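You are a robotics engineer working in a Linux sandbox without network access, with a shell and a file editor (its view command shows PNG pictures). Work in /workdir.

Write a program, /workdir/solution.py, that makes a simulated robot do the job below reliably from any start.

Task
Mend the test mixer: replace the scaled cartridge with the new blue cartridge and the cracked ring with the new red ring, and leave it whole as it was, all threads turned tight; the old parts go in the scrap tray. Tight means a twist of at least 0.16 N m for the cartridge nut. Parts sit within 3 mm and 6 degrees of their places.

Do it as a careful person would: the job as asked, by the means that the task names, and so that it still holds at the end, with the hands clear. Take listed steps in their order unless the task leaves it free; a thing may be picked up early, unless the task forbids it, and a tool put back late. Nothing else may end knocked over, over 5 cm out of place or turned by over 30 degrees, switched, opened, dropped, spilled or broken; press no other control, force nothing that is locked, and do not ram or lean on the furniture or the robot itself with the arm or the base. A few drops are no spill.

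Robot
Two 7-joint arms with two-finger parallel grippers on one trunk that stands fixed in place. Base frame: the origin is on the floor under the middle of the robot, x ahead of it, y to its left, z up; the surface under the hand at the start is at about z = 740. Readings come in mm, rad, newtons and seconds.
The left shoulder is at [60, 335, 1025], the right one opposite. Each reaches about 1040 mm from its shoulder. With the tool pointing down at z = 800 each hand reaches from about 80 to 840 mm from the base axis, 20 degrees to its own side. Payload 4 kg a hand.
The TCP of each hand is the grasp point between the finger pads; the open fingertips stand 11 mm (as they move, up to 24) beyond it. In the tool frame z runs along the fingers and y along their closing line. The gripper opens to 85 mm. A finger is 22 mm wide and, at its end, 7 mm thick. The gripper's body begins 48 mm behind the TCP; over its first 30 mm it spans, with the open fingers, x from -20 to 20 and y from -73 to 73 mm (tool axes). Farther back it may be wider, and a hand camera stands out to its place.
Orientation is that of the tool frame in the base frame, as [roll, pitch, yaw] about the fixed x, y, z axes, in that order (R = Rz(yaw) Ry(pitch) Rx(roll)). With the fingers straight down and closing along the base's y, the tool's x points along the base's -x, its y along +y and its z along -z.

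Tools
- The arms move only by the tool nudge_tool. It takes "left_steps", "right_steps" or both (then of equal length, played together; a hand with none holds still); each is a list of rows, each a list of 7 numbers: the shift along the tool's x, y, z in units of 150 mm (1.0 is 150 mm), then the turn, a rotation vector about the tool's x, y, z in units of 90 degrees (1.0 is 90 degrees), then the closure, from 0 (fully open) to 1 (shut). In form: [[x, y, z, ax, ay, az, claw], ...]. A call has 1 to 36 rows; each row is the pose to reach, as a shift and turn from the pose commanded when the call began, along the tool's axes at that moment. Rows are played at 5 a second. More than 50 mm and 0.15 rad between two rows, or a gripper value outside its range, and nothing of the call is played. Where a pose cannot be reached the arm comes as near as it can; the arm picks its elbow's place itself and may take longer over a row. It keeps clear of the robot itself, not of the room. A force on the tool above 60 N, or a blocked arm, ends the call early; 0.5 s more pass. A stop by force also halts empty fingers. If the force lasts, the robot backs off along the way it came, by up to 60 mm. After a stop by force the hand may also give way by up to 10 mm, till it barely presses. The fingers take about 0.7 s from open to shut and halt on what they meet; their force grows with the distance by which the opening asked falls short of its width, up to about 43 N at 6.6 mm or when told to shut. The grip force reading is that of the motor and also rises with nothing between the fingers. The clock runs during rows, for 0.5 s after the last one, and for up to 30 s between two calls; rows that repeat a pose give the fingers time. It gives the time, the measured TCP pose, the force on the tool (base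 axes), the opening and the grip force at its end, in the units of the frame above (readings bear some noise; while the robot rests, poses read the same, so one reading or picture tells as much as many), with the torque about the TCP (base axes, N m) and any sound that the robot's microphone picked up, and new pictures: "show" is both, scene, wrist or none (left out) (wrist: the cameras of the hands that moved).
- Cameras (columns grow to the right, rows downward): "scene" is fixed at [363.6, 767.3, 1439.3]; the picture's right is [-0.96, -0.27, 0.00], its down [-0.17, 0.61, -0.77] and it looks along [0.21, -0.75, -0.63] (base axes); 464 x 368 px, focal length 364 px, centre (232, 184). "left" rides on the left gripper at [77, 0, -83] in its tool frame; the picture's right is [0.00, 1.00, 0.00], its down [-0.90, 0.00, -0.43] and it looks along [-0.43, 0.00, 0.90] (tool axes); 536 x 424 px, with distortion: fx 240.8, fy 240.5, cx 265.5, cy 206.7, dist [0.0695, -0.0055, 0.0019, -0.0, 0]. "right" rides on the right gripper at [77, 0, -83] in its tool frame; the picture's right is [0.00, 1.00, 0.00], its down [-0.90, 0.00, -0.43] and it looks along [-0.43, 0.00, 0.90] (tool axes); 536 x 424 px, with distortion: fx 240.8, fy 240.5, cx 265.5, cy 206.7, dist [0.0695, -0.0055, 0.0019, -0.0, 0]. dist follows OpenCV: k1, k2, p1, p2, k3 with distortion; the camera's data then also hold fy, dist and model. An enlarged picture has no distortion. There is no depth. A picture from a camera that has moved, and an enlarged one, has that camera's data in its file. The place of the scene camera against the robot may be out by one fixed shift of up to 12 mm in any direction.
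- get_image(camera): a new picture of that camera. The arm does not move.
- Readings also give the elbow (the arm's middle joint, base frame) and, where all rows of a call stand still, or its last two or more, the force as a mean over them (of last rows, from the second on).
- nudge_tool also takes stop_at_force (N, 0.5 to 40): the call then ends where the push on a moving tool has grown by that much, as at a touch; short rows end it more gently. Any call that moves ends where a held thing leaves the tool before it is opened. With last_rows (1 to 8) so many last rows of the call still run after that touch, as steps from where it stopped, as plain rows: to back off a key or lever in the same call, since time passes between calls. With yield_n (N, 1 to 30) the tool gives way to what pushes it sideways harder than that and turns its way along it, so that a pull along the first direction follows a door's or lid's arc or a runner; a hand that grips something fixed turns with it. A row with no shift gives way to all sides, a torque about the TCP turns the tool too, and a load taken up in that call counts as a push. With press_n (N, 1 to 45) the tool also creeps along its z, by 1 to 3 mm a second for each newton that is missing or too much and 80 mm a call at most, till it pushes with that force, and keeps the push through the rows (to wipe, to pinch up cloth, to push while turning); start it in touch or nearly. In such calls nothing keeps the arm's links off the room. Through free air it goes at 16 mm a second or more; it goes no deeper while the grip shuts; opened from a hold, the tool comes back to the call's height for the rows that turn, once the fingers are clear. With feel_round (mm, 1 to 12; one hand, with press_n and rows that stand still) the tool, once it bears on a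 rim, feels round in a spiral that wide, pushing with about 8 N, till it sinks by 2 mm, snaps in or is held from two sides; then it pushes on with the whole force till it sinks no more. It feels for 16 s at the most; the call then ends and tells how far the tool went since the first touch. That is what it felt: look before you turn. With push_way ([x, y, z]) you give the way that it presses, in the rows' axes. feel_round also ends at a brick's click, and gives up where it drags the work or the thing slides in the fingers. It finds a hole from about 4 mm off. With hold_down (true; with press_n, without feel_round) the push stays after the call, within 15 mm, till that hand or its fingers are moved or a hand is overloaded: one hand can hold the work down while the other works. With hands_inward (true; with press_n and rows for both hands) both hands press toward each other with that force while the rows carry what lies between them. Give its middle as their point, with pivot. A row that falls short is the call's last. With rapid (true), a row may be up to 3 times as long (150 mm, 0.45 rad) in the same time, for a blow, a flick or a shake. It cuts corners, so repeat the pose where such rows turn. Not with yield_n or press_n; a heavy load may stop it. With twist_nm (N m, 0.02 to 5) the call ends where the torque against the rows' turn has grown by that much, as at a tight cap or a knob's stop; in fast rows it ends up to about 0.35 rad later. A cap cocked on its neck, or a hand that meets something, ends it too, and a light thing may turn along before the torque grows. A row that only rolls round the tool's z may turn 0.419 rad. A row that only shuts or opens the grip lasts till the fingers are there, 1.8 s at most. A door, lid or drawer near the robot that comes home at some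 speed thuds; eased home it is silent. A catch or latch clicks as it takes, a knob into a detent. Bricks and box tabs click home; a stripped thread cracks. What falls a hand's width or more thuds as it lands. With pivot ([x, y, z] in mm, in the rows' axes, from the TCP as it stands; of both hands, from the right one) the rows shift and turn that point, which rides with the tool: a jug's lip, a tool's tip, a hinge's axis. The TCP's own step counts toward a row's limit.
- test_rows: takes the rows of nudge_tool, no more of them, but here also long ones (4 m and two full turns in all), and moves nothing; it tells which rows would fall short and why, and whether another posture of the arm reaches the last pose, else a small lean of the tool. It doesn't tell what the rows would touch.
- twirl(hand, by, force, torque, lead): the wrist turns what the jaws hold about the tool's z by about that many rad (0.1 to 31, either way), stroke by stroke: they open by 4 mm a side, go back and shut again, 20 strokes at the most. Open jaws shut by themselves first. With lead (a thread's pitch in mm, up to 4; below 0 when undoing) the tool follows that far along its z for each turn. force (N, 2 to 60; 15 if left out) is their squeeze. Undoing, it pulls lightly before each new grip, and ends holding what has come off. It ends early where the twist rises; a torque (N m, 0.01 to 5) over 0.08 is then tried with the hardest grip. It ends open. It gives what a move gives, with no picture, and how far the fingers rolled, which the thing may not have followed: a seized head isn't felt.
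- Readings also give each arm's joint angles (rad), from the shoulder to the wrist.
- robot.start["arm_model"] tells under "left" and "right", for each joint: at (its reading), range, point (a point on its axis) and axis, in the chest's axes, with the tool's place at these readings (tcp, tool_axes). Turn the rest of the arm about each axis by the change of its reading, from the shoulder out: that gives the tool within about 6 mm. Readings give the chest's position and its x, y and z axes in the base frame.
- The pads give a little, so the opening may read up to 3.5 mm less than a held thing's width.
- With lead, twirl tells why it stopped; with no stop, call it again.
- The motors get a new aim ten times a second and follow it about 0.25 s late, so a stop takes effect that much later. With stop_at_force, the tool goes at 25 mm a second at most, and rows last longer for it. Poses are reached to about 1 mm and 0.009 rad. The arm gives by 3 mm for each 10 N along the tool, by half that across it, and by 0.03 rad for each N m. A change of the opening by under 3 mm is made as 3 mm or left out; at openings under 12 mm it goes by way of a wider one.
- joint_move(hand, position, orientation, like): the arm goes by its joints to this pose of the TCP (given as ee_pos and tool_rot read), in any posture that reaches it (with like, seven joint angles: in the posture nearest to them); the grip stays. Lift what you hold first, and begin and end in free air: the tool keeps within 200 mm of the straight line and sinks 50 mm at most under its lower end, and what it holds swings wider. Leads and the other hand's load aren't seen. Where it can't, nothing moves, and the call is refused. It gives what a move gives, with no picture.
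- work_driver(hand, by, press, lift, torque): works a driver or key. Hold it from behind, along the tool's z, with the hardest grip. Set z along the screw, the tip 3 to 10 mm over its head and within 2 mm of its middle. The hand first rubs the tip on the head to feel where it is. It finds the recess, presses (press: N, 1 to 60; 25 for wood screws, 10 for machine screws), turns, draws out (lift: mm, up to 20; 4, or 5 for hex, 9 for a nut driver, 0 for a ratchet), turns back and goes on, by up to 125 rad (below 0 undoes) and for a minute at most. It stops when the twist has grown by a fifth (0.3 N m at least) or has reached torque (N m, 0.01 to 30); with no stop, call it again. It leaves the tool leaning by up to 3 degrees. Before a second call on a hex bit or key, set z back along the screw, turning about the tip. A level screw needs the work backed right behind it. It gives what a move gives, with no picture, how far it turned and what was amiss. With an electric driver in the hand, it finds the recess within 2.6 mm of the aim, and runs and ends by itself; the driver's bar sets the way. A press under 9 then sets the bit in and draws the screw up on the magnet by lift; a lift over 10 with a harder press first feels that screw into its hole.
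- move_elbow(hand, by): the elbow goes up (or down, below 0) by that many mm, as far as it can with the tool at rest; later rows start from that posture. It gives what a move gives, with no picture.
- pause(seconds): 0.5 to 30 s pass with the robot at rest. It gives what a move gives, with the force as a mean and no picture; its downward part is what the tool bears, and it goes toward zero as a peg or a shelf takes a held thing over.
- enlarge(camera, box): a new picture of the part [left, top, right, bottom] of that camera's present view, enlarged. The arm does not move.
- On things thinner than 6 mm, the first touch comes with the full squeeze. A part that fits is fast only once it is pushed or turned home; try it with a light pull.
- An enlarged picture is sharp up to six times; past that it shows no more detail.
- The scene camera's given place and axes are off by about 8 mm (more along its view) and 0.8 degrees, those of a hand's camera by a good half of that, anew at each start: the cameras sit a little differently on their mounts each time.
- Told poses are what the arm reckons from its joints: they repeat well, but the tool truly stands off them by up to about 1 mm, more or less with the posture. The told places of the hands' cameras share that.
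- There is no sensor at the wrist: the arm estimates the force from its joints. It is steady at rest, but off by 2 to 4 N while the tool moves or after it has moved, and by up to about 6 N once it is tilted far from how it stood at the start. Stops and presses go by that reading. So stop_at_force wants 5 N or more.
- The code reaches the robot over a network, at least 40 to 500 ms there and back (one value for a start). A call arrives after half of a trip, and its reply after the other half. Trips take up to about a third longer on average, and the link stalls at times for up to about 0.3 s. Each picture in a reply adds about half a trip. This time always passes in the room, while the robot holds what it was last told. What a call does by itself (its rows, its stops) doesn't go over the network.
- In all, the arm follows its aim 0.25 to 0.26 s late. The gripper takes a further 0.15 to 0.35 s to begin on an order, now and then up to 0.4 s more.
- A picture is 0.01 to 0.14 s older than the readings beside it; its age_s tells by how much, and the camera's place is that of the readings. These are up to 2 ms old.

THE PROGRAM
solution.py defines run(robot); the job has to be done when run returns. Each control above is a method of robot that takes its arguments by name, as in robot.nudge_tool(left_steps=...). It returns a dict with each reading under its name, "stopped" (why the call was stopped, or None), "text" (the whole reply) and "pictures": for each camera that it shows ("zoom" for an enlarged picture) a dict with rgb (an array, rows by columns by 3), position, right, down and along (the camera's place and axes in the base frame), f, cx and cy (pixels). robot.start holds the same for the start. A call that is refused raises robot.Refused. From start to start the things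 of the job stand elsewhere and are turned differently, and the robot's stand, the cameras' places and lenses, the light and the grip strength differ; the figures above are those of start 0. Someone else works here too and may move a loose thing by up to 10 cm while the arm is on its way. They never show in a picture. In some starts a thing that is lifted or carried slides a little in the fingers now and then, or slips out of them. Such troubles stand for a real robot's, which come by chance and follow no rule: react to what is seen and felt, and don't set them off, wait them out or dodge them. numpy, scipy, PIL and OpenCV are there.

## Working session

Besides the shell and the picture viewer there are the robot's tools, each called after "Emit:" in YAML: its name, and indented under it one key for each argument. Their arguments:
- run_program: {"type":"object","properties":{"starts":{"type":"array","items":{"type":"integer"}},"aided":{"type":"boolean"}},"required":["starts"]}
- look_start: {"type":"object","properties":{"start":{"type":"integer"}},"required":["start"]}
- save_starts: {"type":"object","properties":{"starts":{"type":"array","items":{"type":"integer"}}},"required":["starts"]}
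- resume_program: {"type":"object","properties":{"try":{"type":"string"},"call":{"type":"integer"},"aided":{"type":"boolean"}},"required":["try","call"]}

Start 0 reads:
clock: 0.0
left_ee_pos: [427.1, 169.3, 1107.1]
left_tool_rot: [-3.141, 0.0, 3.141]
left_wrist_force: [0.0, 0.0, 0.0]
left_ft_torque: [0.0, 0.0, 0.0]
left_gripper_width: 85.2
left_grip_force: 0.0
left_joint angles: [-0.016, 0.255, -0.567, 1.41, 0.136, 1.517, 2.595]
left_elbow: [162.0, 338.0, 1433.0]
right_ee_pos: [358.0, -115.6, 1179.6]
right_tool_rot: [-3.142, 0.002, -3.14]
right_wrist_force: [0.0, 0.0, 0.0]
right_ft_torque: [0.0, 0.0, 0.0]
right_gripper_width: 85.2
right_grip_force: 0.0
right_joint angles: [0.564, 0.134, -0.068, 1.286, 0.01, 1.719, 2.513]
right_elbow: [110.1, -304.9, 1442.0]
chest position: [0.0, -0.1, 1024.7]
chest axes: [[1.0, 0.0, 0.0], [0.0, 1.0, 0.0], [0.0, 0.0, 1.0]]
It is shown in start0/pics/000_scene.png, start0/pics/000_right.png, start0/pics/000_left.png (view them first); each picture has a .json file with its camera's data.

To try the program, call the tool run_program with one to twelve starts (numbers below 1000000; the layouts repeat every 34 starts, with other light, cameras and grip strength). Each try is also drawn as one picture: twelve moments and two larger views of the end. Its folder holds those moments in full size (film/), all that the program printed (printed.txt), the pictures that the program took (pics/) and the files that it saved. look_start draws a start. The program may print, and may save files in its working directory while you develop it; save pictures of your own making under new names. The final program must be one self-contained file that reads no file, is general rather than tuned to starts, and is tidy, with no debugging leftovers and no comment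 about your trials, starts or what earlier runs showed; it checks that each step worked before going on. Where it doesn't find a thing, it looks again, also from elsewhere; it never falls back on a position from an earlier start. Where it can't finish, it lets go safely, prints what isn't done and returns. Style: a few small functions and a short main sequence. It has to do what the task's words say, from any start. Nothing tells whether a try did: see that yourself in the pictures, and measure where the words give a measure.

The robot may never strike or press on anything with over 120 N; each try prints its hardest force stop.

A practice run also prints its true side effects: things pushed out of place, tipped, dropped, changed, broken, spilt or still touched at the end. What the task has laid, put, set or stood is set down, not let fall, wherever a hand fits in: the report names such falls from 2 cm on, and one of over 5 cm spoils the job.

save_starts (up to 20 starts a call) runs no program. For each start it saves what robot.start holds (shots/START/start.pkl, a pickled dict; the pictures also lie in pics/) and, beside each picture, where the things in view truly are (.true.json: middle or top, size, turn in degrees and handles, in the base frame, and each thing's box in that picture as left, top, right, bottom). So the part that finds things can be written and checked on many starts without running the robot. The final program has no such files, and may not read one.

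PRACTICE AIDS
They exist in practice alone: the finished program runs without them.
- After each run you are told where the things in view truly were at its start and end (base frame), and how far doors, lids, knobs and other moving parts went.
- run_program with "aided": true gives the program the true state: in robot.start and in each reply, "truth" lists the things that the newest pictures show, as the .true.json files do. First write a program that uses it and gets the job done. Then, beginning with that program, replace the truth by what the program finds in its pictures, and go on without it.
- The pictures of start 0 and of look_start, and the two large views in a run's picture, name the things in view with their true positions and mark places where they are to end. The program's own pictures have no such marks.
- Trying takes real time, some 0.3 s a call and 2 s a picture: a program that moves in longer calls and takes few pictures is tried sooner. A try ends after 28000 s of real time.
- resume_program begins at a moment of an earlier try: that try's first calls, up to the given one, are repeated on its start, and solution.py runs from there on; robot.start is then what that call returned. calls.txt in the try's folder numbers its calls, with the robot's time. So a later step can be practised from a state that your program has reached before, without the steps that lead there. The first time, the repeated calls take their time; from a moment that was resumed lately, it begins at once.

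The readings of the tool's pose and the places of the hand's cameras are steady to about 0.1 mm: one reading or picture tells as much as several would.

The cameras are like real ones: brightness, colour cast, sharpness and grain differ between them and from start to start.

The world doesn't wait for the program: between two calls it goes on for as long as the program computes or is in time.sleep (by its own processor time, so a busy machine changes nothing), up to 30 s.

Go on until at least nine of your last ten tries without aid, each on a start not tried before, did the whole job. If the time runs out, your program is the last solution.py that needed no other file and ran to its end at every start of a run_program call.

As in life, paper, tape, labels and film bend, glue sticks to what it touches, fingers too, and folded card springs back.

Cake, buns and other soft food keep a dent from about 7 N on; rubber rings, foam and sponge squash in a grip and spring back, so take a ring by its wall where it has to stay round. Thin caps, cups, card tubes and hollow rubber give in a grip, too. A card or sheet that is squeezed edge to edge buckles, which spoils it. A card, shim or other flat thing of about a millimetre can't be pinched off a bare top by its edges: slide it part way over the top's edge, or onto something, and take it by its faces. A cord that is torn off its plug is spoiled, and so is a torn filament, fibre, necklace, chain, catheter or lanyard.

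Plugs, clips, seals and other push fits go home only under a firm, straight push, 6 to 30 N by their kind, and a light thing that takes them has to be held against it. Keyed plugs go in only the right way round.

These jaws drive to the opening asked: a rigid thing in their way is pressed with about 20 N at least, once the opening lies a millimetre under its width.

```bash
cd /workdir; ls -laR . | head -50; cat start0/pics/*.json; nproc; free -g; python3 -c "import cv2, scipy, numpy; print(cv2.__version__, scipy.__version__, numpy.__version__)"
```

```text
.:
total 16
drwxr-xr-x  4 agent agent 4096 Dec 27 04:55 .
drwxr-xr-x 22 root  root  4096 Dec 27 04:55 ..
drwxr-xr-x  2 agent agent 4096 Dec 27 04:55 pics
drwxr-xr-x  3 agent agent 4096 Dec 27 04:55 start0

./pics:
total 8
drwxr-xr-x 2 agent agent 4096 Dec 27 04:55 .
drwxr-xr-x 4 agent agent 4096 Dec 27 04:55 ..

./start0:
total 12
drwxr-xr-x 3 agent agent 4096 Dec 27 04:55 .
drwxr-xr-x 4 agent agent 4096 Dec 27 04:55 ..
drwxr-xr-x 2 agent agent 4096 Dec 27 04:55 pics

./start0/pics:
total 812
drwxr-xr-x 2 agent agent   4096 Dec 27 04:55 .
drwxr-xr-x 3 agent agent   4096 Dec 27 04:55 ..
-rw-r--r-- 1 agent agent    269 Jan  1  1970 000_left.json
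-rw-r--r-- 1 agent agent 271806 Jan  1  1970 000_left.png
-rw-r--r-- 1 agent agent    269 Jan  1  1970 000_right.json
-rw-r--r-- 1 agent agent 299861 Jan  1  1970 000_right.png
-rw-r--r-- 1 agent agent    194 Jan  1  1970 000_scene.json
-rw-r--r-- 1 agent agent 231370 Jan  1  1970 000_scene.png
{"position": [350.1, 169.7, 1189.9], "right": [0.0001, 1.0, 0.0007], "down": [0.9028, -0.0004, 0.4302], "along": [0.4302, 0.0006, -0.9028], "f": 240.8, "cx": 265.5, "cy": 206.7, "fy": 240.5, "dist": [0.0695, -0.0055, 0.0019, -0.0, 0], "model": "radial", "age_s": 0.021}{"position": [280.7, -115.9, 1262.8], "right": [-0.0016, 1.0, 0.001], "down": [0.9018, 0.0011, 0.4322], "along": [0.4322, 0.0016, -0.9018], "f": 240.8, "cx": 265.5, "cy": 206.7, "fy": 240.5, "dist": [0.0695, -0.0055, 0.0019, -0.0, 0], "model": "radial", "age_s": 0.017}{"position": [363.6, 767.3, 1439.3], "right": [-0.964, -0.2658, 0.0], "down": [-0.1682, 0.61, -0.7743], "along": [0.2058, -0.7465, -0.6328], "f": 363.7, "cx": 232.0, "cy": 184.0, "age_s": 0.108}2
               total        used        free      shared  buff/cache   available
Mem:               3           0           3           0           0           3
Swap:              0           0           0
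4.12.0 1.16.1 2.3.5
```

View /workdir/start0/pics/000_scene.png

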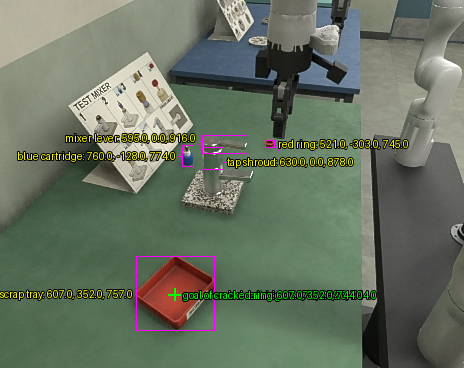

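View /workdir/start0/pics/000_right.png

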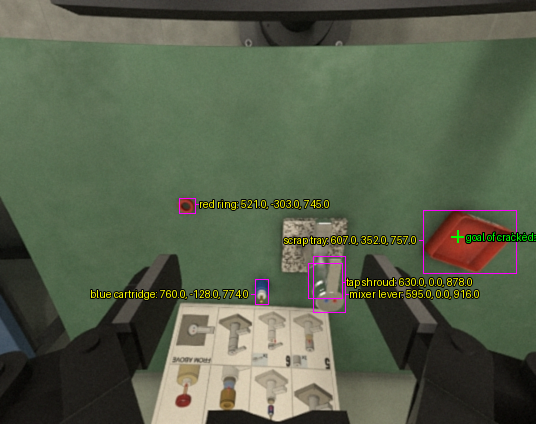

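View /workdir/start0/pics/000_left.png

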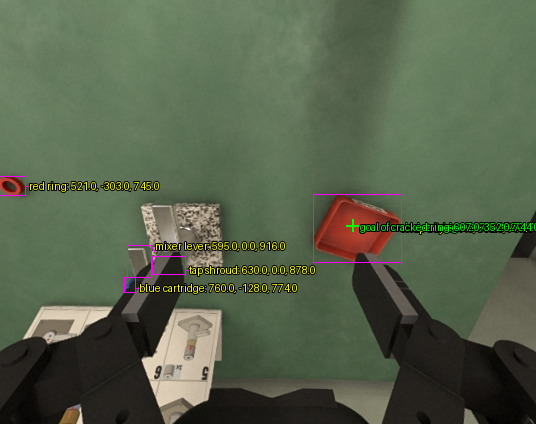

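Emit:
save_starts:
  starts: [0,1,2,3,4,5,6,7,8,9,10,11,12,13,14,15,16,17,18,19]

```text
shots/0: start.pkl, pics/000_scene.true.json, pics/000_right.true.json, pics/000_left.true.json
shots/1: start.pkl, pics/000_scene.true.json, pics/000_right.true.json, pics/000_left.true.json
shots/2: start.pkl, pics/000_scene.true.json, pics/000_right.true.json, pics/000_left.true.json
shots/3: start.pkl, pics/000_scene.true.json, pics/000_right.true.json, pics/000_left.true.json
shots/4: start.pkl, pics/000_scene.true.json, pics/000_right.true.json, pics/000_left.true.json
shots/5: start.pkl, pics/000_scene.true.json, pics/000_right.true.json, pics/000_left.true.json
shots/6: start.pkl, pics/000_scene.true.json, pics/000_right.true.json, pics/000_left.true.json
shots/7: start.pkl, pics/000_scene.true.json, pics/000_right.true.json, pics/000_left.true.json
shots/8: start.pkl, pics/000_scene.true.json, pics/000_right.true.json, pics/000_left.true.json
shots/9: start.pkl, pics/000_scene.true.json, pics/000_right.true.json, pics/000_left.true.json
shots/10: start.pkl, pics/000_scene.true.json, pics/000_right.true.json, pics/000_left.true.json
shots/11: start.pkl, pics/000_scene.true.json, pics/000_right.true.json, pics/000_left.true.json
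shots/12: start.pkl, pics/000_scene.true.json, pics/000_right.true.json, pics/000_left.true.json
shots/13: start.pkl, pics/000_scene.true.json, pics/000_right.true.json, pics/000_left.true.json
shots/14: start.pkl, pics/000_scene.true.json, pics/000_right.true.json, pics/000_left.true.json
shots/15: start.pkl, pics/000_scene.true.json, pics/000_right.true.json, pics/000_left.true.json
shots/16: start.pkl, pics/000_scene.true.json, pics/000_right.true.json, pics/000_left.true.json
shots/17: start.pkl, pics/000_scene.true.json, pics/000_right.true.json, pics/000_left.true.json
shots/18: start.pkl, pics/000_scene.true.json, pics/000_right.true.json, pics/000_left.true.json
shots/19: start.pkl, pics/000_scene.true.json, pics/000_right.true.json, pics/000_left.true.json
```

Emit:
look_start:
  start: 1

```text
clock: 0.0
left_ee_pos: [415.3, 198.6, 1119.0]
left_tool_rot: [-3.14, 0.002, -3.14]
left_wrist_force: [0.0, 0.0, 0.0]
left_ft_torque: [0.0, 0.0, 0.0]
left_gripper_width: 85.1
left_grip_force: 0.1
left_joint angles: [-0.504, 0.356, -1.23, 1.431, 0.333, 1.585, 2.44]
left_elbow: [179.0, 407.0, 1421.1]
right_ee_pos: [421.5, -183.8, 1117.3]
right_tool_rot: [3.141, 0.0, 3.141]
right_wrist_force: [0.0, 0.0, 0.0]
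right_ft_torque: [0.0, 0.0, 0.0]
right_gripper_width: 85.1
right_grip_force: 0.1
right_joint angles: [-0.325, 0.307, -0.986, 1.405, 0.255, 1.562, 2.501]
right_elbow: [173.1, -377.0, 1426.8]
chest position: [-0.1, 0.1, 1024.8]
chest axes: [[1.0, 0.0, 0.0], [0.0, 1.0, 0.0], [0.0, 0.0, 1.0]]
pictures: runs/002_start1/pics/000_scene.png, runs/002_start1/pics/000_right.png, runs/002_start1/pics/000_left.png
```

Emit:
save_starts:
  starts: [20,21,22,23,24,25,26,27,28,29,30,31,32,33]

```text
shots/20: start.pkl, pics/000_scene.true.json, pics/000_right.true.json, pics/000_left.true.json
shots/21: start.pkl, pics/000_scene.true.json, pics/000_right.true.json, pics/000_left.true.json
shots/22: start.pkl, pics/000_scene.true.json, pics/000_right.true.json, pics/000_left.true.json
shots/23: start.pkl, pics/000_scene.true.json, pics/000_right.true.json, pics/000_left.true.json
shots/24: start.pkl, pics/000_scene.true.json, pics/000_right.true.json, pics/000_left.true.json
shots/25: start.pkl, pics/000_scene.true.json, pics/000_right.true.json, pics/000_left.true.json
shots/26: start.pkl, pics/000_scene.true.json, pics/000_right.true.json, pics/000_left.true.json
shots/27: start.pkl, pics/000_scene.true.json, pics/000_right.true.json, pics/000_left.true.json
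shots/28: start.pkl, pics/000_scene.true.json, pics/000_right.true.json, pics/000_left.true.json
shots/29: start.pkl, pics/000_scene.true.json, pics/000_right.true.json, pics/000_left.true.json
shots/30: start.pkl, pics/000_scene.true.json, pics/000_right.true.json, pics/000_left.true.json
shots/31: start.pkl, pics/000_scene.true.json, pics/000_right.true.json, pics/000_left.true.json
shots/32: start.pkl, pics/000_scene.true.json, pics/000_right.true.json, pics/000_left.true.json
shots/33: start.pkl, pics/000_scene.true.json, pics/000_right.true.json, pics/000_left.true.json
```

```bash
cd /workdir; cat shots/0/pics/000_scene.true.json; echo; cat shots/1/pics/000_scene.true.json; echo; python3 -c "
import pickle
d=pickle.load(open('shots/0/start.pkl','rb'))
for k,v in d.items():
    if k!='pictures': print(k, v)
for k,v in d['pictures'].items():
    print(k,{a:(b if a!='rgb' else b.shape) for a,b in v.items()})
"
```

```text
{"time_s": 0.0, "things": [{"name": "blue cartridge", "centre": [760.0, -128.0, 774.0], "size": [35.0, 35.0, 67.0], "yaw": 128.0, "tilt": 0, "foot_top_z": [740.0, 807.0], "box": [182, 145, 193, 166]}, {"name": "red ring", "centre": [521.0, -303.0, 745.0], "size": [34.0, 34.0, 10.0], "yaw": -178.0, "tilt": 0, "foot_top_z": [740.0, 750.0], "box": [265, 140, 274, 147]}, {"name": "tap shroud", "centre": [630.0, 0.0, 878.0], "size": [56.0, 56.0, 52.0], "yaw": -90.0, "tilt": 0, "foot_top_z": [852.0, 904.0], "box": [201, 147, 223, 169]}, {"name": "mixer lever", "centre": [595.0, 0.0, 916.0], "size": [52.0, 121.0, 24.0], "yaw": -90.0, "tilt": 0, "foot_top_z": [904.0, 928.0], "box": [202, 135, 247, 153]}, {"name": "scrap tray", "top": [607.0, 352.0, 744.0], "size": [122.0, 112.0], "yaw": -110.0}, {"name": "scrap tray", "centre": [607.0, 352.0, 757.0], "size":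 [130.0, 120.0, 35.0], "yaw": -110.0, "tilt": 0, "foot_top_z": [740.0, 775.0], "box": [136, 256, 214, 330]}]}
{"time_s": 0.0, "things": [{"name": "blue cartridge", "centre": [458.0, -221.0, 774.0], "size": [35.0, 35.0, 67.0], "yaw": -62.0, "tilt": 0, "foot_top_z": [740.0, 807.0], "box": [220, 276, 235, 303]}, {"name": "red ring", "centre": [630.0, -144.0, 745.0], "size": [34.0, 34.0, 10.0], "yaw": -26.0, "tilt": 0, "foot_top_z": [740.0, 750.0], "box": [264, 247, 277, 258]}, {"name": "tap shroud", "centre": [630.0, 0.0, 878.0], "size": [56.0, 56.0, 52.0], "yaw": -90.0, "tilt": 0, "foot_top_z": [852.0, 904.0], "box": [231, 175, 253, 197]}, {"name": "mixer lever", "centre": [595.0, 0.0, 916.0], "size": [52.0, 121.0, 24.0], "yaw": -90.0, "tilt": 0, "foot_top_z": [904.0, 928.0], "box": [208, 162, 252, 182]}, {"name": "scrap tray", "top": [748.0, 245.0, 744.0], "size": [122.0, 112.0], "yaw": -55.0}]}
stopped None
text clock: 0.0
left_ee_pos: [427.1, 169.3, 1107.1]
left_tool_rot: [-3.141, 0.0, 3.141]
left_wrist_force: [0.0, 0.0, 0.0]
left_ft_torque: [0.0, 0.0, 0.0]
left_gripper_width: 85.2
left_grip_force: 0.0
left_joint angles: [-0.016, 0.255, -0.567, 1.41, 0.136, 1.517, 2.595]
left_elbow: [162.0, 338.0, 1433.0]
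right_ee_pos: [358.0, -115.6, 1179.6]
right_tool_rot: [-3.142, 0.002, -3.14]
right_wrist_force: [0.0, 0.0, 0.0]
right_ft_torque: [0.0, 0.0, 0.0]
right_gripper_width: 85.2
right_grip_force: 0.0
right_joint angles: [0.564, 0.134, -0.068, 1.286, 0.01, 1.719, 2.513]
right_elbow: [110.1, -304.9, 1442.0]
chest position: [0.0, -0.1, 1024.7]
chest axes: [[1.0, 0.0, 0.0], [0.0, 1.0, 0.0], [0.0, 0.0, 1.0]]
clock 0.0
left_ee_pos [427.1, 169.3, 1107.1]
left_tool_rot [-3.141, 0.0, 3.141]
left_wrist_force [0.0, 0.0, 0.0]
left_ft_torque [0.0, 0.0, 0.0]
left_gripper_width 85.2
left_grip_force 0.0
left_joint angles [-0.016, 0.255, -0.567, 1.41, 0.136, 1.517, 2.595]
left_elbow [162.0, 338.0, 1433.0]
right_ee_pos [358.0, -115.6, 1179.6]
right_tool_rot [-3.142, 0.002, -3.14]
right_wrist_force [0.0, 0.0, 0.0]
right_ft_torque [0.0, 0.0, 0.0]
right_gripper_width 85.2
right_grip_force 0.0
right_joint angles [0.564, 0.134, -0.068, 1.286, 0.01, 1.719, 2.513]
right_elbow [110.1, -304.9, 1442.0]
chest position [0.0, -0.1, 1024.7]
chest axes [[1.0, 0.0, 0.0], [0.0, 1.0, 0.0], [0.0, 0.0, 1.0]]
arm_model {'left': {'at': [-0.01501, 0.25412, -0.56758, 1.41075, 0.13544, 1.51582, 2.596], 'range': [[-3.05433, 3.05433], [-2.19911, 2.19911], [-3.05433, 3.05433], [0.03491, 2.53073], [-3.05433, 3.05433], [-2.04204, 2.04204], [-3.05433, 3.05433]], 'point': [[60.0, 330.0, -128.4], [59.9, 335.4, 0.0], [112.7, 342.5, 203.6], [162.3, 337.9, 408.1], [337.0, 224.5, 397.5], [427.3, 169.5, 391.7], [427.2, 169.3, 224.2]], 'axis': [[0.0, 0.0, -1.0], [-0.015, 0.9999, 0.0], [0.2513, 0.0038, 0.9679], [0.5076, 0.8509, -0.1351], [0.8536, -0.518, -0.055], [0.5187, 0.8549, -0.0002], [-0.0002, -0.0002, -1.0]], 'slides': [False, False, False, False, False, False, False], 'tcp': [427.2, 169.3, 82.2], 'tool_axes': [[-1.0, -0.0002,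 0.0002], [-0.0002, 1.0, -0.0002], [-0.0002, -0.0002, -1.0]]}, 'right': {'at': [0.56461, 0.13491, -0.06859, 1.28578, 0.01012, 1.71932, 2.5124], 'range': [[-3.05433, 3.05433], [-2.19911, 2.19911], [-3.05433, 3.05433], [0.03491, 2.53073], [-3.05433, 3.05433], [-2.04204, 2.04204], [-3.05433, 3.05433]], 'point': [[60.0, -330.0, -128.4], [62.9, -334.5, 0.0], [90.2, -324.8, 208.5], [110.3, -304.5, 417.0], [272.9, -177.8, 448.3], [357.4, -115.9, 464.2], [357.6, -115.6, 296.7]], 'axis': [[0.0, 0.0, 1.0], [-0.535, 0.8448, 0.0], [-0.1136, -0.0719, -0.9909], [-0.5911, 0.8066, 0.0092], [-0.7983, -0.5833, -0.1499], [-0.5899, 0.8075, -0.0008], [-0.0021, -0.0005, 1.0]], 'slides': [False, False, False, False, False, False, False], 'tcp': [357.9, -115.6, 154.7], 'tool_axes': [[-1.0, -0.0017, -0.0021], [-0.0017, 1.0, 0.0005], [0.0021, 0.0005, -1.0]]}}
scene {'position': array([ 363.6,  767.3, 1439.3]), 'right': array([-0.964 , -0.2658,  0.    ]), 'down': array([-0.1682,  0.61  , -0.7743]), 'along': array([ 0.2058, -0.7465, -0.6328]), 'f': 363.7, 'cx': 232.0, 'cy': 184.0, 'age_s': 0.108, 'rgb': (368, 464, 3)}
right {'position': array([ 280.7, -115.9, 1262.8]), 'right': array([-0.0016,  1.    ,  0.001 ]), 'down': array([0.9018, 0.0011, 0.4322]), 'along': array([ 0.4322,  0.0016, -0.9018]), 'f': 240.8, 'cx': 265.5, 'cy': 206.7, 'fy': 240.5, 'dist': array([ 0.0695, -0.0055,  0.0019, -0.    ,  0.    ]), 'model': 'radial', 'age_s': 0.017, 'rgb': (424, 536, 3)}
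left {'position': array([ 350.1,  169.7, 1189.9]), 'right': array([1.e-04, 1.e+00, 7.e-04]), 'down': array([ 9.028e-01, -4.000e-04,  4.302e-01]), 'along': array([ 4.302e-01,  6.000e-04, -9.028e-01]), 'f': 240.8, 'cx': 265.5, 'cy': 206.7, 'fy': 240.5, 'dist': array([ 0.0695, -0.0055,  0.0019, -0.    ,  0.    ]), 'model': 'radial', 'age_s': 0.021, 'rgb': (424, 536, 3)}
```

```bash
cd /workdir; cat > /tmp/tab.py <<'E'
import json,pickle,glob,numpy as np
from PIL import Image
for s in range(34):
    th={}
    for c in ['scene','left','right']:
        for t in json.load(open(f'shots/{s}/pics/000_{c}.true.json'))['things']:
            if 'centre' in t: th[t['name']]=t
            else: th.setdefault(t['name']+'_top',t)
    d=pickle.load(open(f'shots/{s}/start.pkl','rb'))
    def f(n):
        t=th.get(n)
        if not t: return n+':-'
        return f"{[int(x) for x in t.get('centre',t.get('top'))]} y{int(t['yaw'])}"
    print(s,'cart',f('blue cartridge'),'ring',f('red ring'),'shr',f('tap shroud'),'lev',f('mixer lever'),'tray',f('scrap tray_top'), 'cam',d['pictures']['scene']['position'].astype(int), [k for k in th if k not in('blue cartridge','red ring','tap shroud','mixer lever','scrap tray','scrap tray_top')])
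ims=[pickle.load(open(f'shots/{s}/start.pkl','rb'))['pictures']['scene']['rgb'] for s in range(34)]
for k in range(3):
    sub=ims[k*12:k*12+12]
    while len(sub)<12: sub.append(ims[0]*0)
    Image.fromarray(np.vstack([np.hstack(sub[i*4:i*4+4]) for i in range(3)])).save(f'/tmp/m{k}.png')
E
python3 /tmp/tab.py
```

```text
0 cart [760, -128, 774] y128 ring [521, -303, 745] y-178 shr [630, 0, 878] y-90 lev [595, 0, 916] y-90 tray [607, 352, 744] y-110 cam [ 363  767 1439] []
1 cart [458, -221, 774] y-62 ring [630, -144, 745] y-26 shr [630, 0, 878] y-90 lev [595, 0, 916] y-90 tray [748, 245, 744] y-55 cam [  55 -950 1624] []
2 cart [726, -97, 774] y26 ring [674, -188, 745] y-100 shr [680, 50, 878] y-90 lev [645, 50, 916] y-90 tray [679, 293, 744] y-107 cam [ 406  826 1863] []
3 cart [718, -371, 774] y1 ring [611, -307, 745] y176 shr [630, -150, 878] y-90 lev [595, -150, 916] y-90 tray [633, 127, 744] y-82 cam [  150 -1097  1607] []
4 cart [634, -394, 774] y104 ring [788, -25, 745] y-179 shr [630, -50, 878] y-90 lev [596, -50, 916] y-90 tray [755, 266, 744] y-84 cam [ 299 -516 1708] []
5 cart [559, -201, 774] y-123 ring [394, -193, 745] y113 shr [630, -50, 878] y-90 lev [595, -50, 916] y-90 tray [665, 167, 744] y-103 cam [ 365 -672 1593] []
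6 cart [637, -263, 774] y27 ring [456, -241, 745] y30 shr [630, -50, 878] y-90 lev [596, -50, 916] y-90 tray [495, 234, 744] y-117 cam [ 202 -692 1397] []
7 cart [726, -270, 774] y-54 ring [636, -331, 745] y-145 shr [630, -100, 878] y-90 lev [595, -100, 916] y-90 tray [718, 269, 744] y-71 cam [ 332  575 1600] []
8 cart [644, -258, 774] y160 ring [797, -68, 745] y139 shr [680, -100, 878] y-90 lev [646, -100, 916] y-90 tray [598, 244, 744] y-87 cam [ 240 -530 1712] []
9 cart [524, -323, 774] y109 ring [534, -179, 745] y158 shr [630, -50, 878] y-90 lev [596, -50, 916] y-90 tray [520, 296, 744] y-58 cam [ 420  665 1550] []
10 cart [625, -237, 774] y-91 ring [484, -379, 745] y-154 shr [630, -50, 878] y-90 lev [595, -50, 916] y-90 tray [491, 276, 744] y-73 cam [  397 -1013  1908] []
11 cart [513, -140, 774] y-122 ring [677, -240, 745] y-113 shr [680, -100, 878] y-90 lev [646, -100, 916] y-90 tray [604, 289, 744] y-108 cam [ 522 -603 1722] []
12 cart [614, -349, 774] y-83 ring [675, -359, 745] y71 shr [680, -100, 878] y-90 lev [646, -100, 916] y-90 tray [707, 200, 744] y-120 cam [ 573 -819 1564] []
13 cart [629, -188, 774] y178 ring [494, 6, 745] y-126 shr [630, 0, 878] y-90 lev [595, 0, 916] y-90 tray [733, 261, 744] y-94 cam [  31 -953 1560] []
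14 cart [615, -168, 774] y71 ring [728, -356, 745] y34 shr [630, -50, 878] y-90 lev [595, -50, 916] y-90 tray [627, 294, 744] y-106 cam [ 321 -676 1482] []
15 cart [760, -190, 774] y-42 ring [546, -277, 745] y56 shr [630, -50, 878] y-90 lev [596, -50, 916] y-90 tray [520, 246, 744] y-107 cam [  75 -921 1738] []
16 cart [554, -30, 774] y-129 ring [656, -60, 745] y-177 shr [680, 50, 878] y-90 lev [645, 50, 916] y-90 tray [746, 322, 744] y-120 cam [ 416 -502 1709] []
17 cart [447, -64, 774] y104 ring [556, -346, 745] y-172 shr [630, 0, 878] y-90 lev [595, 0, 916] y-90 tray [520, 271, 744] y-90 cam [ 204  915 1751] []
18 cart [568, -150, 774] y-135 ring [446, -174, 745] y-30 shr [680, -100, 878] y-90 lev [646, -100, 916] y-90 tray [579, 192, 744] y-111 cam [ 366 -902 1481] []
19 cart [551, -28, 774] y103 ring [662, -405, 745] y161 shr [680, -50, 878] y-90 lev [645, -50, 916] y-90 tray [537, 197, 744] y-115 cam [ 402  817 1769] []
20 cart [768, -37, 774] y-50 ring [632, -223, 745] y-31 shr [630, 0, 878] y-90 lev [595, 0, 916] y-90 tray [531, 217, 744] y-98 cam [ 507  618 1546] []
21 cart [645, 43, 774] y-137 ring [616, -182, 745] y28 shr [630, -50, 878] y-90 lev [595, -50, 916] y-90 tray [582, 211, 744] y-67 cam [  448 -1006  1719] []
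22 cart [603, -348, 774] y-63 ring [700, -326, 745] y175 shr [680, -100, 878] y-90 lev [645, -100, 916] y-90 tray [590, 233, 744] y-54 cam [ 377 -759 1517] []
23 cart [673, -333, 774] y-119 ring [554, -184, 745] y-5 shr [680, -100, 878] y-90 lev [646, -100, 916] y-90 tray [587, 150, 744] y-87 cam [ 121 -837 1401] []
24 cart [687, -232, 774] y-118 ring [600, -238, 745] y52 shr [680, -100, 878] y-90 lev [646, -100, 916] y-90 tray [613, 229, 744] y-121 cam [  -2 -998 2146] []
25 cart [529, -201, 774] y-117 ring [617, -329, 745] y-27 shr [630, 0, 878] y-90 lev [595, 0, 916] y-90 tray [560, 323, 744] y-125 cam [  51  322 1748] []
26 cart [588, -178, 774] y39 ring [619, -311, 745] y76 shr [630, -50, 878] y-90 lev [596, -50, 916] y-90 tray [647, 335, 744] y-59 cam [  65 -774 1776] []
27 cart [574, -161, 774] y-59 ring [642, -313, 745] y-102 shr [630, 50, 878] y-90 lev [595, 50, 916] y-90 tray [645, 405, 744] y-69 cam [ 390 -769 1570] []
28 cart [703, -108, 774] y4 ring [665, -202, 745] y115 shr [630, 50, 878] y-90 lev [595, 50, 916] y-90 tray [755, 280, 744] y-61 cam [ 633 -673 1451] []
29 cart [570, -519, 774] y39 ring [490, -442, 745] y154 shr [630, -150, 878] y-90 lev [596, -150, 916] y-90 tray [546, 66, 744] y-71 cam [-192 -898 1635] ['leaflet']
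30 cart [616, -221, 774] y161 ring [719, 147, 745] y123 shr [630, 50, 878] y-90 lev [595, 50, 916] y-90 tray [503, 309, 744] y-58 cam [ 475 -691 1547] []
31 cart [651, -352, 774] y143 ring [720, -208, 745] y-51 shr [680, -50, 878] y-90 lev [646, -50, 916] y-90 tray [545, 208, 744] y-111 cam [ 192 -653 1466] []
32 cart [506, -93, 774] y170 ring [575, -193, 745] y-126 shr [630, 50, 878] y-90 lev [595, 50, 916] y-90 tray [512, 353, 744] y-88 cam [  -7 -930 1715] []
33 cart [501, -193, 774] y42 ring [678, -181, 745] y151 shr [680, -50, 878] y-90 lev [645, -50, 916] y-90 tray [723, 325, 744] y-88 cam [ 272 -595 1627] []
```

View /tmp/m0.png

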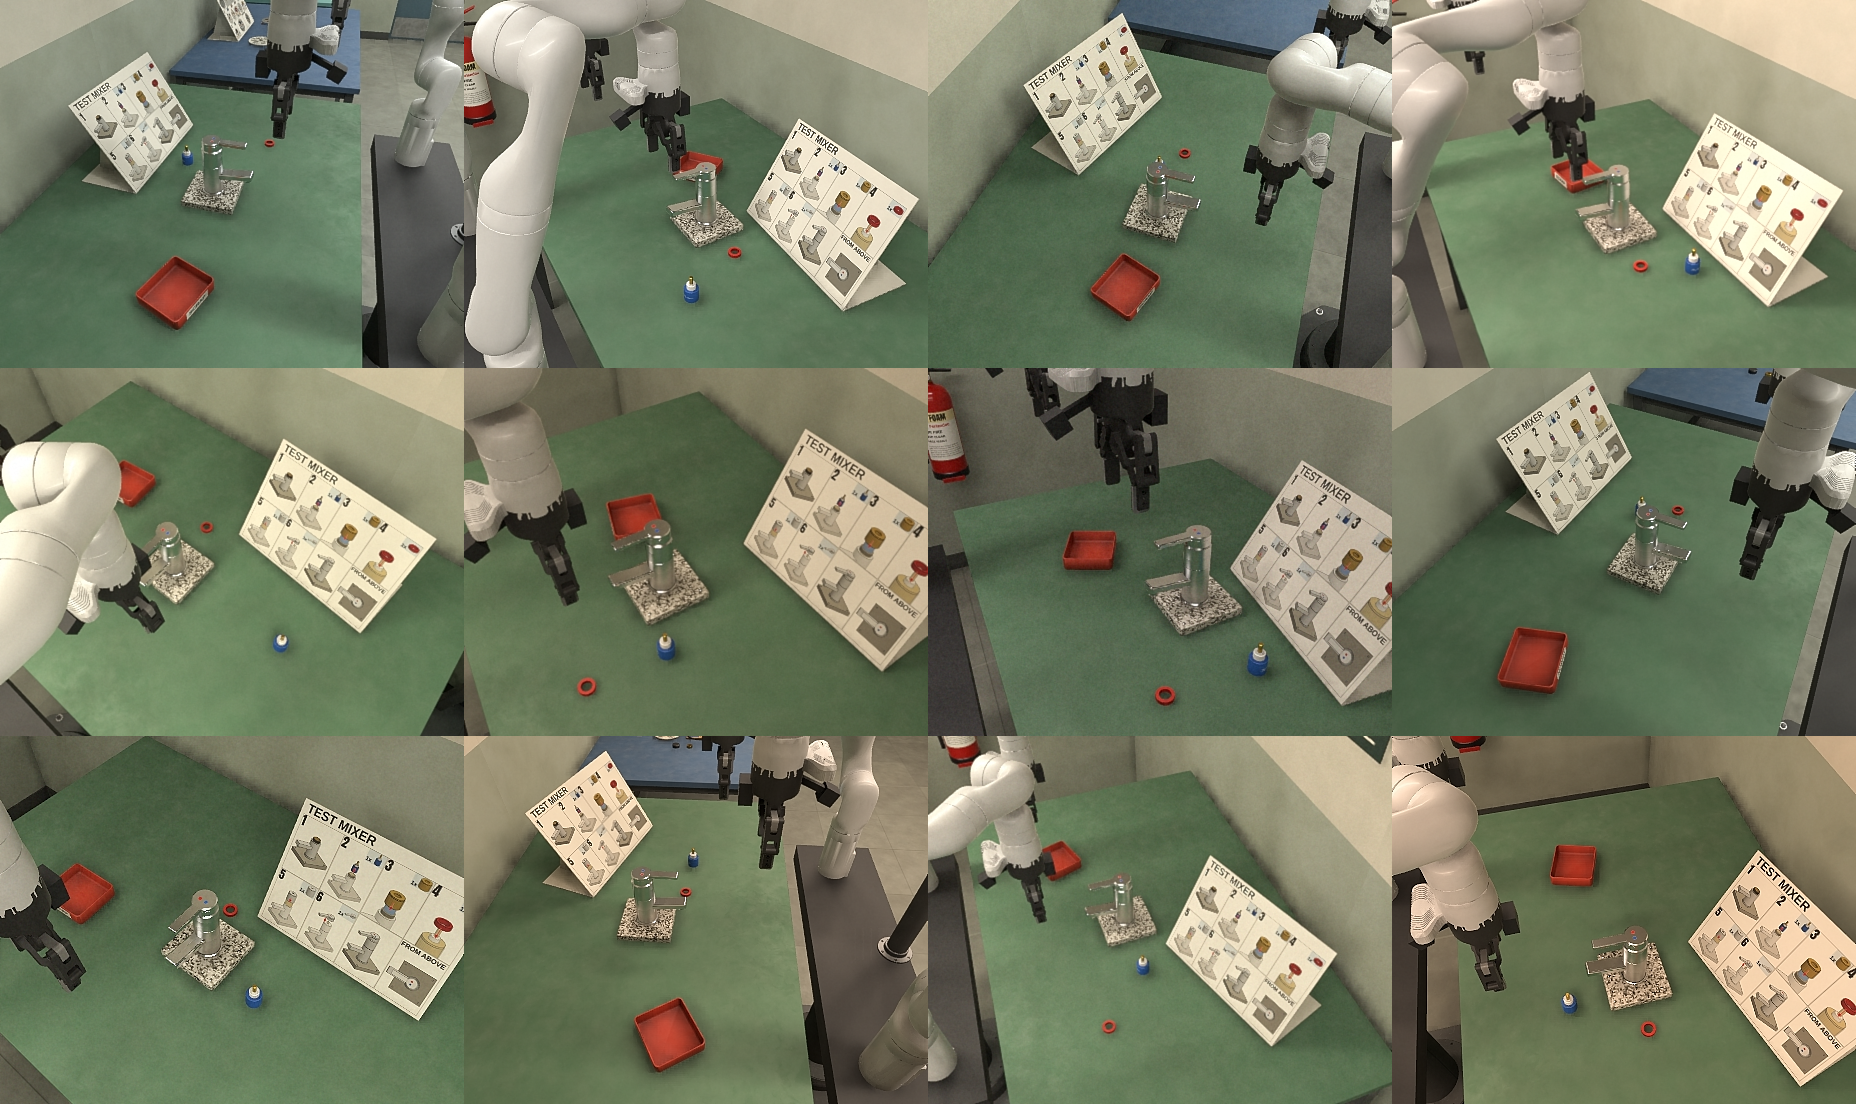

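```bash
cd /workdir; mkdir -p dev; cat > dev/lib.py <<'E'
import numpy as np, cv2
from scipy.spatial.transform import Rotation as Rot
from PIL import Image

DOWN = np.diag([-1.0, 1.0, -1.0])
def Rz(a): return Rot.from_euler('z', a).as_matrix()
def Ry(a): return Rot.from_euler('y', a).as_matrix()
def Rx(a): return Rot.from_euler('x', a).as_matrix()

class Arm:
    def __init__(s, robot, side, st):
        s.robot, s.side, s.st = robot, side, st
        s.claw = 1 - min(1, st['r'][side+'_gripper_width']/85)
    def g(s, k): return np.array(s.st['r'][s.side+'_'+k])
    @property
    def p(s): return s.g('ee_pos')
    @property
    def R(s): return Rot.from_euler('xyz', s.g('tool_rot')).as_matrix()
    def call(s, name, **kw):
        r = getattr(s.robot, name)(**kw); s.st['r'] = r
        return r
    def rows(s, rows, **kw):
        return s.call('nudge_tool', **{s.side+'_steps': [[float(x) for x in r] for r in rows]}, **kw)
    def move(s, p=None, R=None, width=None, step=40, hold=0, **kw):
        p0, R0 = s.p, s.R
        p = p0 if p is None else np.array(p, float)
        R = R0 if R is None else R
        if width is not None: s.claw = float(np.clip(1-width/85, 0, 1))
        d = R0.T @ (p-p0); w = Rot.from_matrix(R0.T@R).as_rotvec()
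        n = int(max(1, np.ceil(np.linalg.norm(d)/step), np.ceil(np.linalg.norm(w)/0.14)))
        n = min(n, 36-hold)
        rows = [[*(d*k/n/150), *(w*k/n/(np.pi/2)), s.claw] for k in range(1, n+1)]
        return s.rows(rows+[rows[-1]]*hold, **kw)
    def info(s, tag=''):
        r = s.st['r']
        print(tag, 't', r['clock'], 'p', s.p, 'rot', s.g('tool_rot'), 'F', s.g('wrist_force'), 'T', s.g('ft_torque'), 'w', s.g('gripper_width'), 'gf', s.g('grip_force'), 'stop', r['stopped'])
E
cat > dev/e1.py <<'E'
def run(robot):
    st={'r':robot.start}
    R=Arm(robot,'right',st); L=Arm(robot,'left',st)
    L.move([400,330,1100])
    R.move([640,-130,1100],DOWN@Ry(-0.45),show='wrist'); R.info()
    print(st['r']['text'])
    for box in ([100,100,436,366],[120,100,270,220],[270,100,420,220],[120,220,270,340],[270,220,420,340]):
        r=robot.enlarge(camera='right',box=box)
        print(r['text'], {k:(v if k!='rgb' else v.shape) for k,v in r['pictures']['zoom'].items()})
E
cat dev/lib.py dev/e1.py > solution.py
```

```text
(no output)
```

Emit:
run_program:
  starts: [0]
  aided: true

```text
start 0: the program ran to its end; ended at 7 s after 7 calls; force stops 0; side effects: none; picture: runs/004_start0/film.png
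truly, at the start (base frame, mm): blue cartridge middle [760.0, -128.0, 774.0], turned 128.0 degrees; red ring middle [521.0, -303.0, 745.0], turned -178.0 degrees; tap shroud middle [630.0, 0.0, 878.0], turned -90.0 degrees; mixer lever middle [595.0, 0.0, 916.0], turned -90.0 degrees; scrap tray top [607.0, 352.0, 744.0], turned -110.0 degrees; scrap tray middle [607.0, 352.0, 757.0], turned -110.0 degrees
truly, at the end (base frame, mm): blue cartridge middle [760.0, -128.0, 774.0], turned 128.0 degrees; red ring middle [521.0, -303.0, 745.0], turned -178.0 degrees; tap shroud middle [630.0, 0.0, 878.0], turned -90.0 degrees; mixer lever middle [595.0, 0.0, 916.0], turned -90.0 degrees; scrap tray top [607.0, 352.0, 744.0], turned -110.0 degrees; leaflet middle [935.0, -155.0, 873.0], turned -94.0 degrees; scrap tray middle [607.0, 352.0, 757.0], turned -110.0 degrees
 t 4.7 p [ 640.  -129.6 1099.5] rot [ 3.141  0.448 -3.14 ] F [ 1.4 -2.  -0.9] T [0.35 0.04 0.12] w 85.2 gf 0.1 stop None
clock: 4.7
left_ee_pos: [399.6, 329.6, 1099.9]
left_tool_rot: [-3.141, 0.0, 3.141]
left_wrist_force: [-1.4, 3.2, 2.7]
left_ft_torque: [-0.34, -0.31, -0.14]
left_gripper_width: 85.2
left_grip_force: 0.1
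left_joint angles: [-0.67, 0.112, -0.747, 1.599, 0.077, 1.461, 3.06]
left_elbow: [89.1, 362.0, 1442.9]
right_ee_pos: [640.0, -129.6, 1099.5]
right_tool_rot: [3.141, 0.448, -3.14]
right_wrist_force: [1.4, -2.0, -0.9]
right_ft_torque: [0.35, 0.04, 0.12]
right_gripper_width: 85.2
right_grip_force: 0.1
right_joint angles: [0.44, 0.429, 0.035, 1.232, 0.182, 1.072, 2.679]
right_elbow: [221.0, -260.1, 1407.1]
right joints allow a turn about the tool's z of: [6.283, -0.524]
chest position: [0.0, -0.1, 1024.7]
chest axes: [[1.0, 0.0, 0.0], [0.0, 1.0, 0.0], [0.0, 0.0, 1.0]]
1.62 times; it has an f, cx and cy of its own {'position': array([ 533.9, -129.8, 1141.3]), 'right': array([-0.0018,  1.    ,  0.0017]), 'down': array([ 6.258e-01, -2.000e-04,  7.799e-01]), 'along': array([ 0.7799,  0.0025, -0.6258]), 'f': 389.4, 'cx': 264.2, 'cy': 170.9, 'age_s': 0.024, 'rgb': (421, 536, 3)}
3.54 times; it has an f, cx and cy of its own {'position': array([ 533.8, -129.8, 1141.4]), 'right': array([-0.0016,  1.    ,  0.0018]), 'down': array([ 6.258e-01, -4.000e-04,  7.799e-01]), 'along': array([ 0.7799,  0.0025, -0.6258]), 'f': 852.0, 'cx': 511.3, 'cy': 374.1, 'age_s': 0.017, 'rgb': (421, 536, 3)}
3.54 times; it has an f, cx and cy of its own {'position': array([ 533.8, -129.8, 1141.4]), 'right': array([-0.0016,  1.    ,  0.0018]), 'down': array([ 6.259e-01, -4.000e-04,  7.799e-01]), 'along': array([ 0.7799,  0.0025, -0.6259]), 'f': 852.0, 'cx': -6.2, 'cy': 374.1, 'age_s': 0.038, 'rgb': (421, 536, 3)}
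3.58 times; it has an f, cx and cy of its own {'position': array([ 533.8, -129.8, 1141.3]), 'right': array([-0.0016,  1.    ,  0.0018]), 'down': array([ 6.260e-01, -4.000e-04,  7.798e-01]), 'along': array([ 0.7798,  0.0025, -0.626 ]), 'f': 861.7, 'cx': 514.1, 'cy': -46.0, 'age_s': 0.018, 'rgb': (421, 536, 3)}
3.58 times; it has an f, cx and cy of its own {'position': array([ 533.8, -129.8, 1141.3]), 'right': array([-0.0016,  1.    ,  0.0018]), 'down': array([ 6.260e-01, -4.000e-04,  7.798e-01]), 'along': array([ 0.7798,  0.0025, -0.626 ]), 'f': 861.7, 'cx': -9.4, 'cy': -46.0, 'age_s': 0.045, 'rgb': (421, 536, 3)}
```

```bash
cd /workdir; ls -R runs/004_start0; cat runs/004_start0/calls.txt
```

```text
runs/004_start0:
calls.txt
film
film.png
pics
printed.txt
solution.py

runs/004_start0/film:
00_0s.png
01_0s.png
02_0s.png
03_5s.png
04_5s.png
05_5s.png
06_5s.png
07_5s.png
08_5s.png
09_7s.png
10_7s.png
11_7s.png

runs/004_start0/pics:
000_left.json
000_left.png
000_right.json
000_right.png
000_scene.json
000_scene.png
002_right.json
002_right.png
003_zoom.json
003_zoom.png
005_zoom.json
005_zoom.png
006_zoom.json
006_zoom.png
007_zoom.json
007_zoom.png
008_zoom.json
008_zoom.png
1 2.1 s nudge_tool
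2 4.7 s nudge_tool
3 5.2 s enlarge
4 5.6 s enlarge
5 6.2 s enlarge
6 6.6 s enlarge
7 7.1 s enlarge
```

View /workdir/runs/004_start0/film.png

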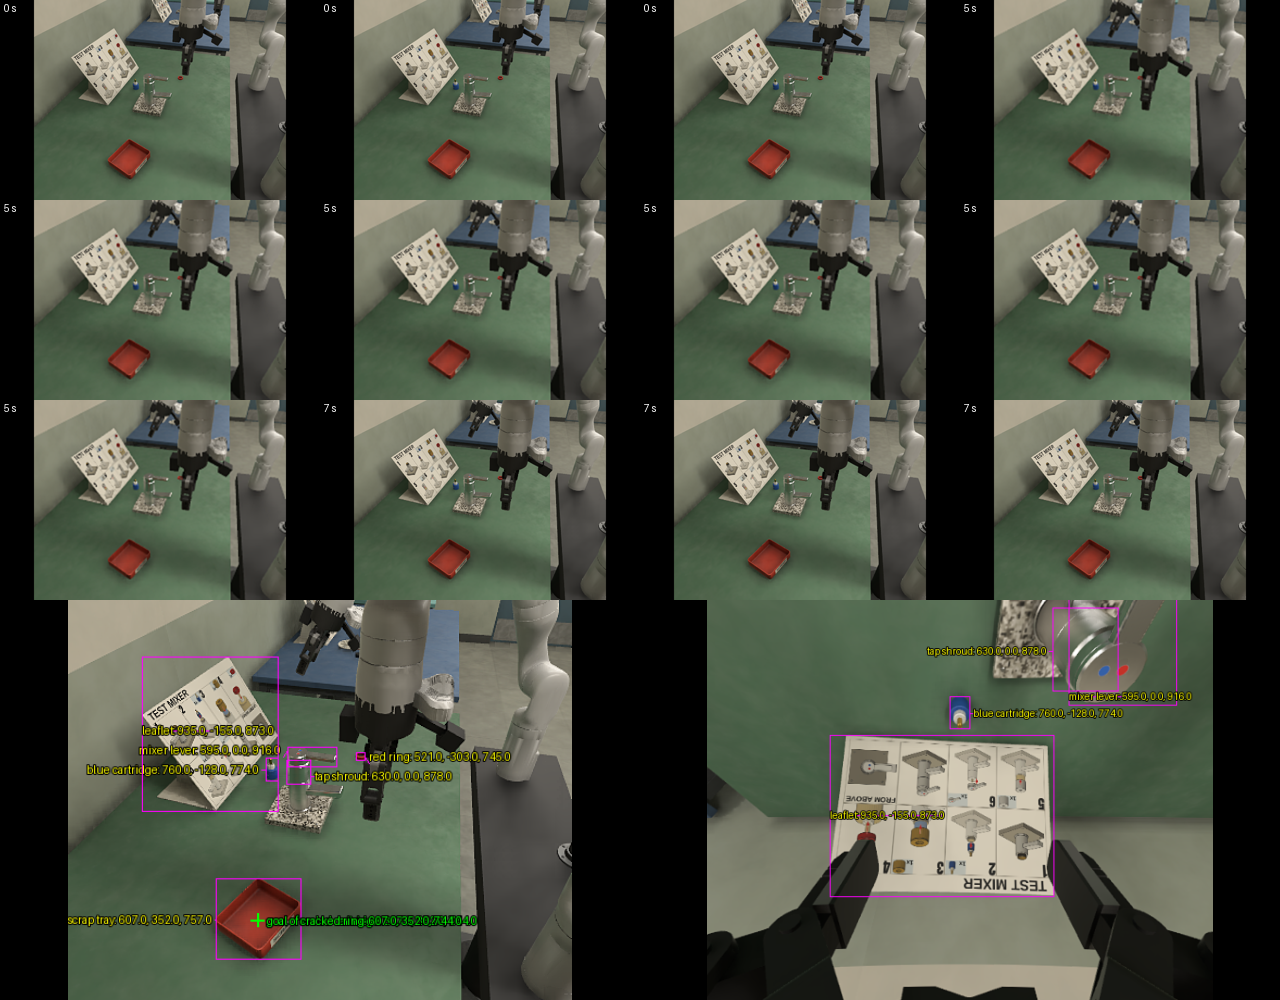

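```bash
cd /workdir; cat >> dev/lib.py <<'E'

def project(pic, P):
    d = np.atleast_2d(P) - pic['position']
    x, y, z = d@pic['right'], d@pic['down'], d@pic['along']
    x, y = x/z, y/z
    if 'dist' in pic:
        k1,k2,p1,p2,k3 = pic['dist']; r2 = x*x+y*y
        q = 1+k1*r2+k2*r2**2+k3*r2**3
        x, y = x*q+2*p1*x*y+p2*(r2+2*x*x), y*q+p1*(r2+2*y*y)+2*p2*x*y
    return np.c_[pic['f']*x+pic['cx'], pic.get('fy',pic['f'])*y+pic['cy']]

def zoom(arm, P, half=45, name=None):
    pic = dict(arm.st['cam'][arm.side])
    R, p = arm.R, arm.p
    for k in ('right','down','along'): pic[k] = R@pic[k]
    pic['position'] = p + R@pic['position']
    u, v = project(pic, P)[0]
    hv = half*424/536
    u = np.clip(u, half, 536-half); v = np.clip(v, hv, 424-hv)
    r = arm.robot.enlarge(camera=arm.side, box=[int(u-half), int(v-hv), int(u+half), int(v+hv)])
    z = r['pictures']['zoom']
    if name:
        import pickle
        pickle.dump({'pic':z,'p':p,'R':R,'truth':r.get('truth')}, open(name+'.pkl','wb'))
        Image.fromarray(z['rgb'][::-1,::-1]).save(name+'.png')
    return z

def setup(robot):
    st={'r':robot.start,'cam':{}}
    R=Arm(robot,'right',st); L=Arm(robot,'left',st)
    for a in (R,L):
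        pic={'f':240.8,'fy':240.5,'cx':265.5,'cy':206.7,'dist':[0.0695,-0.0055,0.0019,0,0],
          'position':np.array([77,0,-83.]),'right':np.array([0,1.,0]),'down':np.array([-.9026,0,-.4305]),'along':np.array([-.4305,0,.9026])}
        st['cam'][a.side]=pic
    return st,R,L
E
cat > dev/e1.py <<'E'
def run(robot):
    st,R,L=setup(robot)
    L.move([400,330,1100])
    R.move([760,-155,1080],DOWN@Ry(-0.55),show='wrist'); R.info()
    for i,(y,z) in enumerate([(-25,920),(-110,920),(-200,920),(-290,920),(-25,810),(-110,810),(-200,810),(-290,810)]):
        zoom(R,[935+(z-873)*0.55,y,z],50,f'card{i}')
    R.move([560,-200,1000],DOWN,show='wrist')
    R.move([560,-100,900],Rz(np.pi/3)@DOWN@Ry(-0.7),show='wrist'); R.info()
    zoom(R,[630,0,880],120,'mix0')
    zoom(R,[630,0,900],60,'mix1')
    zoom(R,[630,0,840],60,'mix2')
    zoom(R,[760,-128,774],45,'cart0')
    R.move([560,-200,1000],DOWN)
    R.move([760,-128,860],DOWN,show='wrist')
    zoom(R,[760,-128,780],70,'cart1')
    R.move([700,-128,860],DOWN)
    R.move([700,-128,790],DOWN@Ry(-0.4),show='wrist')
    zoom(R,[760,-128,775],80,'cart2')
    R.move([700,-200,900],DOWN)
    R.move([521,-303,820],DOWN,show='wrist')
    zoom(R,[521,-303,745],50,'ring1')
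    R.move([521,-303,1000],DOWN)
    R.move([630,0,1000],DOWN,show='wrist')
    zoom(R,[610,0,928],120,'mix3')
E
cat dev/lib.py dev/e1.py > solution.py
```

```text
(no output)
```

Emit:
run_program:
  starts: [0]
  aided: true

```text
start 0: the program ran to its end; ended at 39 s after 28 calls; force stops 0; side effects: none; picture: runs/005_start0/film.png
truly, at the start (base frame, mm): blue cartridge middle [760.0, -128.0, 774.0], turned 128.0 degrees; red ring middle [521.0, -303.0, 745.0], turned -178.0 degrees; tap shroud middle [630.0, 0.0, 878.0], turned -90.0 degrees; mixer lever middle [595.0, 0.0, 916.0], turned -90.0 degrees; scrap tray top [607.0, 352.0, 744.0], turned -110.0 degrees; scrap tray middle [607.0, 352.0, 757.0], turned -110.0 degrees
truly, at the end (base frame, mm): blue cartridge middle [760.0, -128.0, 774.0], turned 128.0 degrees; red ring middle [521.0, -303.0, 745.0], turned -178.0 degrees; tap shroud middle [630.0, 0.0, 878.0], turned -90.0 degrees; mixer lever middle [595.0, 0.0, 916.0], turned -90.0 degrees; scrap tray top [607.0, 352.0, 744.0], turned -110.0 degrees; leaflet middle [935.0, -155.0, 873.0], turned -94.0 degrees; scrap tray middle [607.0, 352.0, 757.0], turned -110.0 degrees
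 t 5.4 p [ 759.7 -154.9 1079.4] rot [-3.138  0.55  -3.14 ] F [-0.2 -2.5  0.8] T [ 0.44 -0.01  0.08] w 85.2 gf 0.1 stop None
 t 15.1 p [ 559.9 -100.4  899.8] rot [-3.137  0.701 -2.087] F [ 1.6 -1.9  1.5] T [0.21 0.3  0.08] w 85.2 gf 0.1 stop None
```

```bash
cd /workdir; ls runs/005_start0; cat > dev/mont.py <<'E'
import sys
from PIL import Image
out, cols, *fs = sys.argv[1:]
cols=int(cols)
ims=[Image.open(f).convert('RGB') for f in fs]
w=max(i.width for i in ims); h=max(i.height for i in ims)
rows=(len(ims)+cols-1)//cols
M=Image.new('RGB',(w*cols,h*rows))
for k,i in enumerate(ims): M.paste(i,((k%cols)*w,(k//cols)*h))
M.save(out)
E
cd runs/005_start0; python3 ../../dev/mont.py /tmp/a.png 4 card?.png;  python3 ../../dev/mont.py /tmp/b.png 4 mix?.png cart?.png ring1.png
```

```text
calls.txt
card0.pkl
card0.png
card1.pkl
card1.png
card2.pkl
card2.png
card3.pkl
card3.png
card4.pkl
card4.png
card5.pkl
card5.png
card6.pkl
card6.png
card7.pkl
card7.png
cart0.pkl
cart0.png
cart1.pkl
cart1.png
cart2.pkl
cart2.png
film
film.png
mix0.pkl
mix0.png
mix1.pkl
mix1.png
mix2.pkl
mix2.png
mix3.pkl
mix3.png
pics
printed.txt
ring1.pkl
ring1.png
solution.py
```

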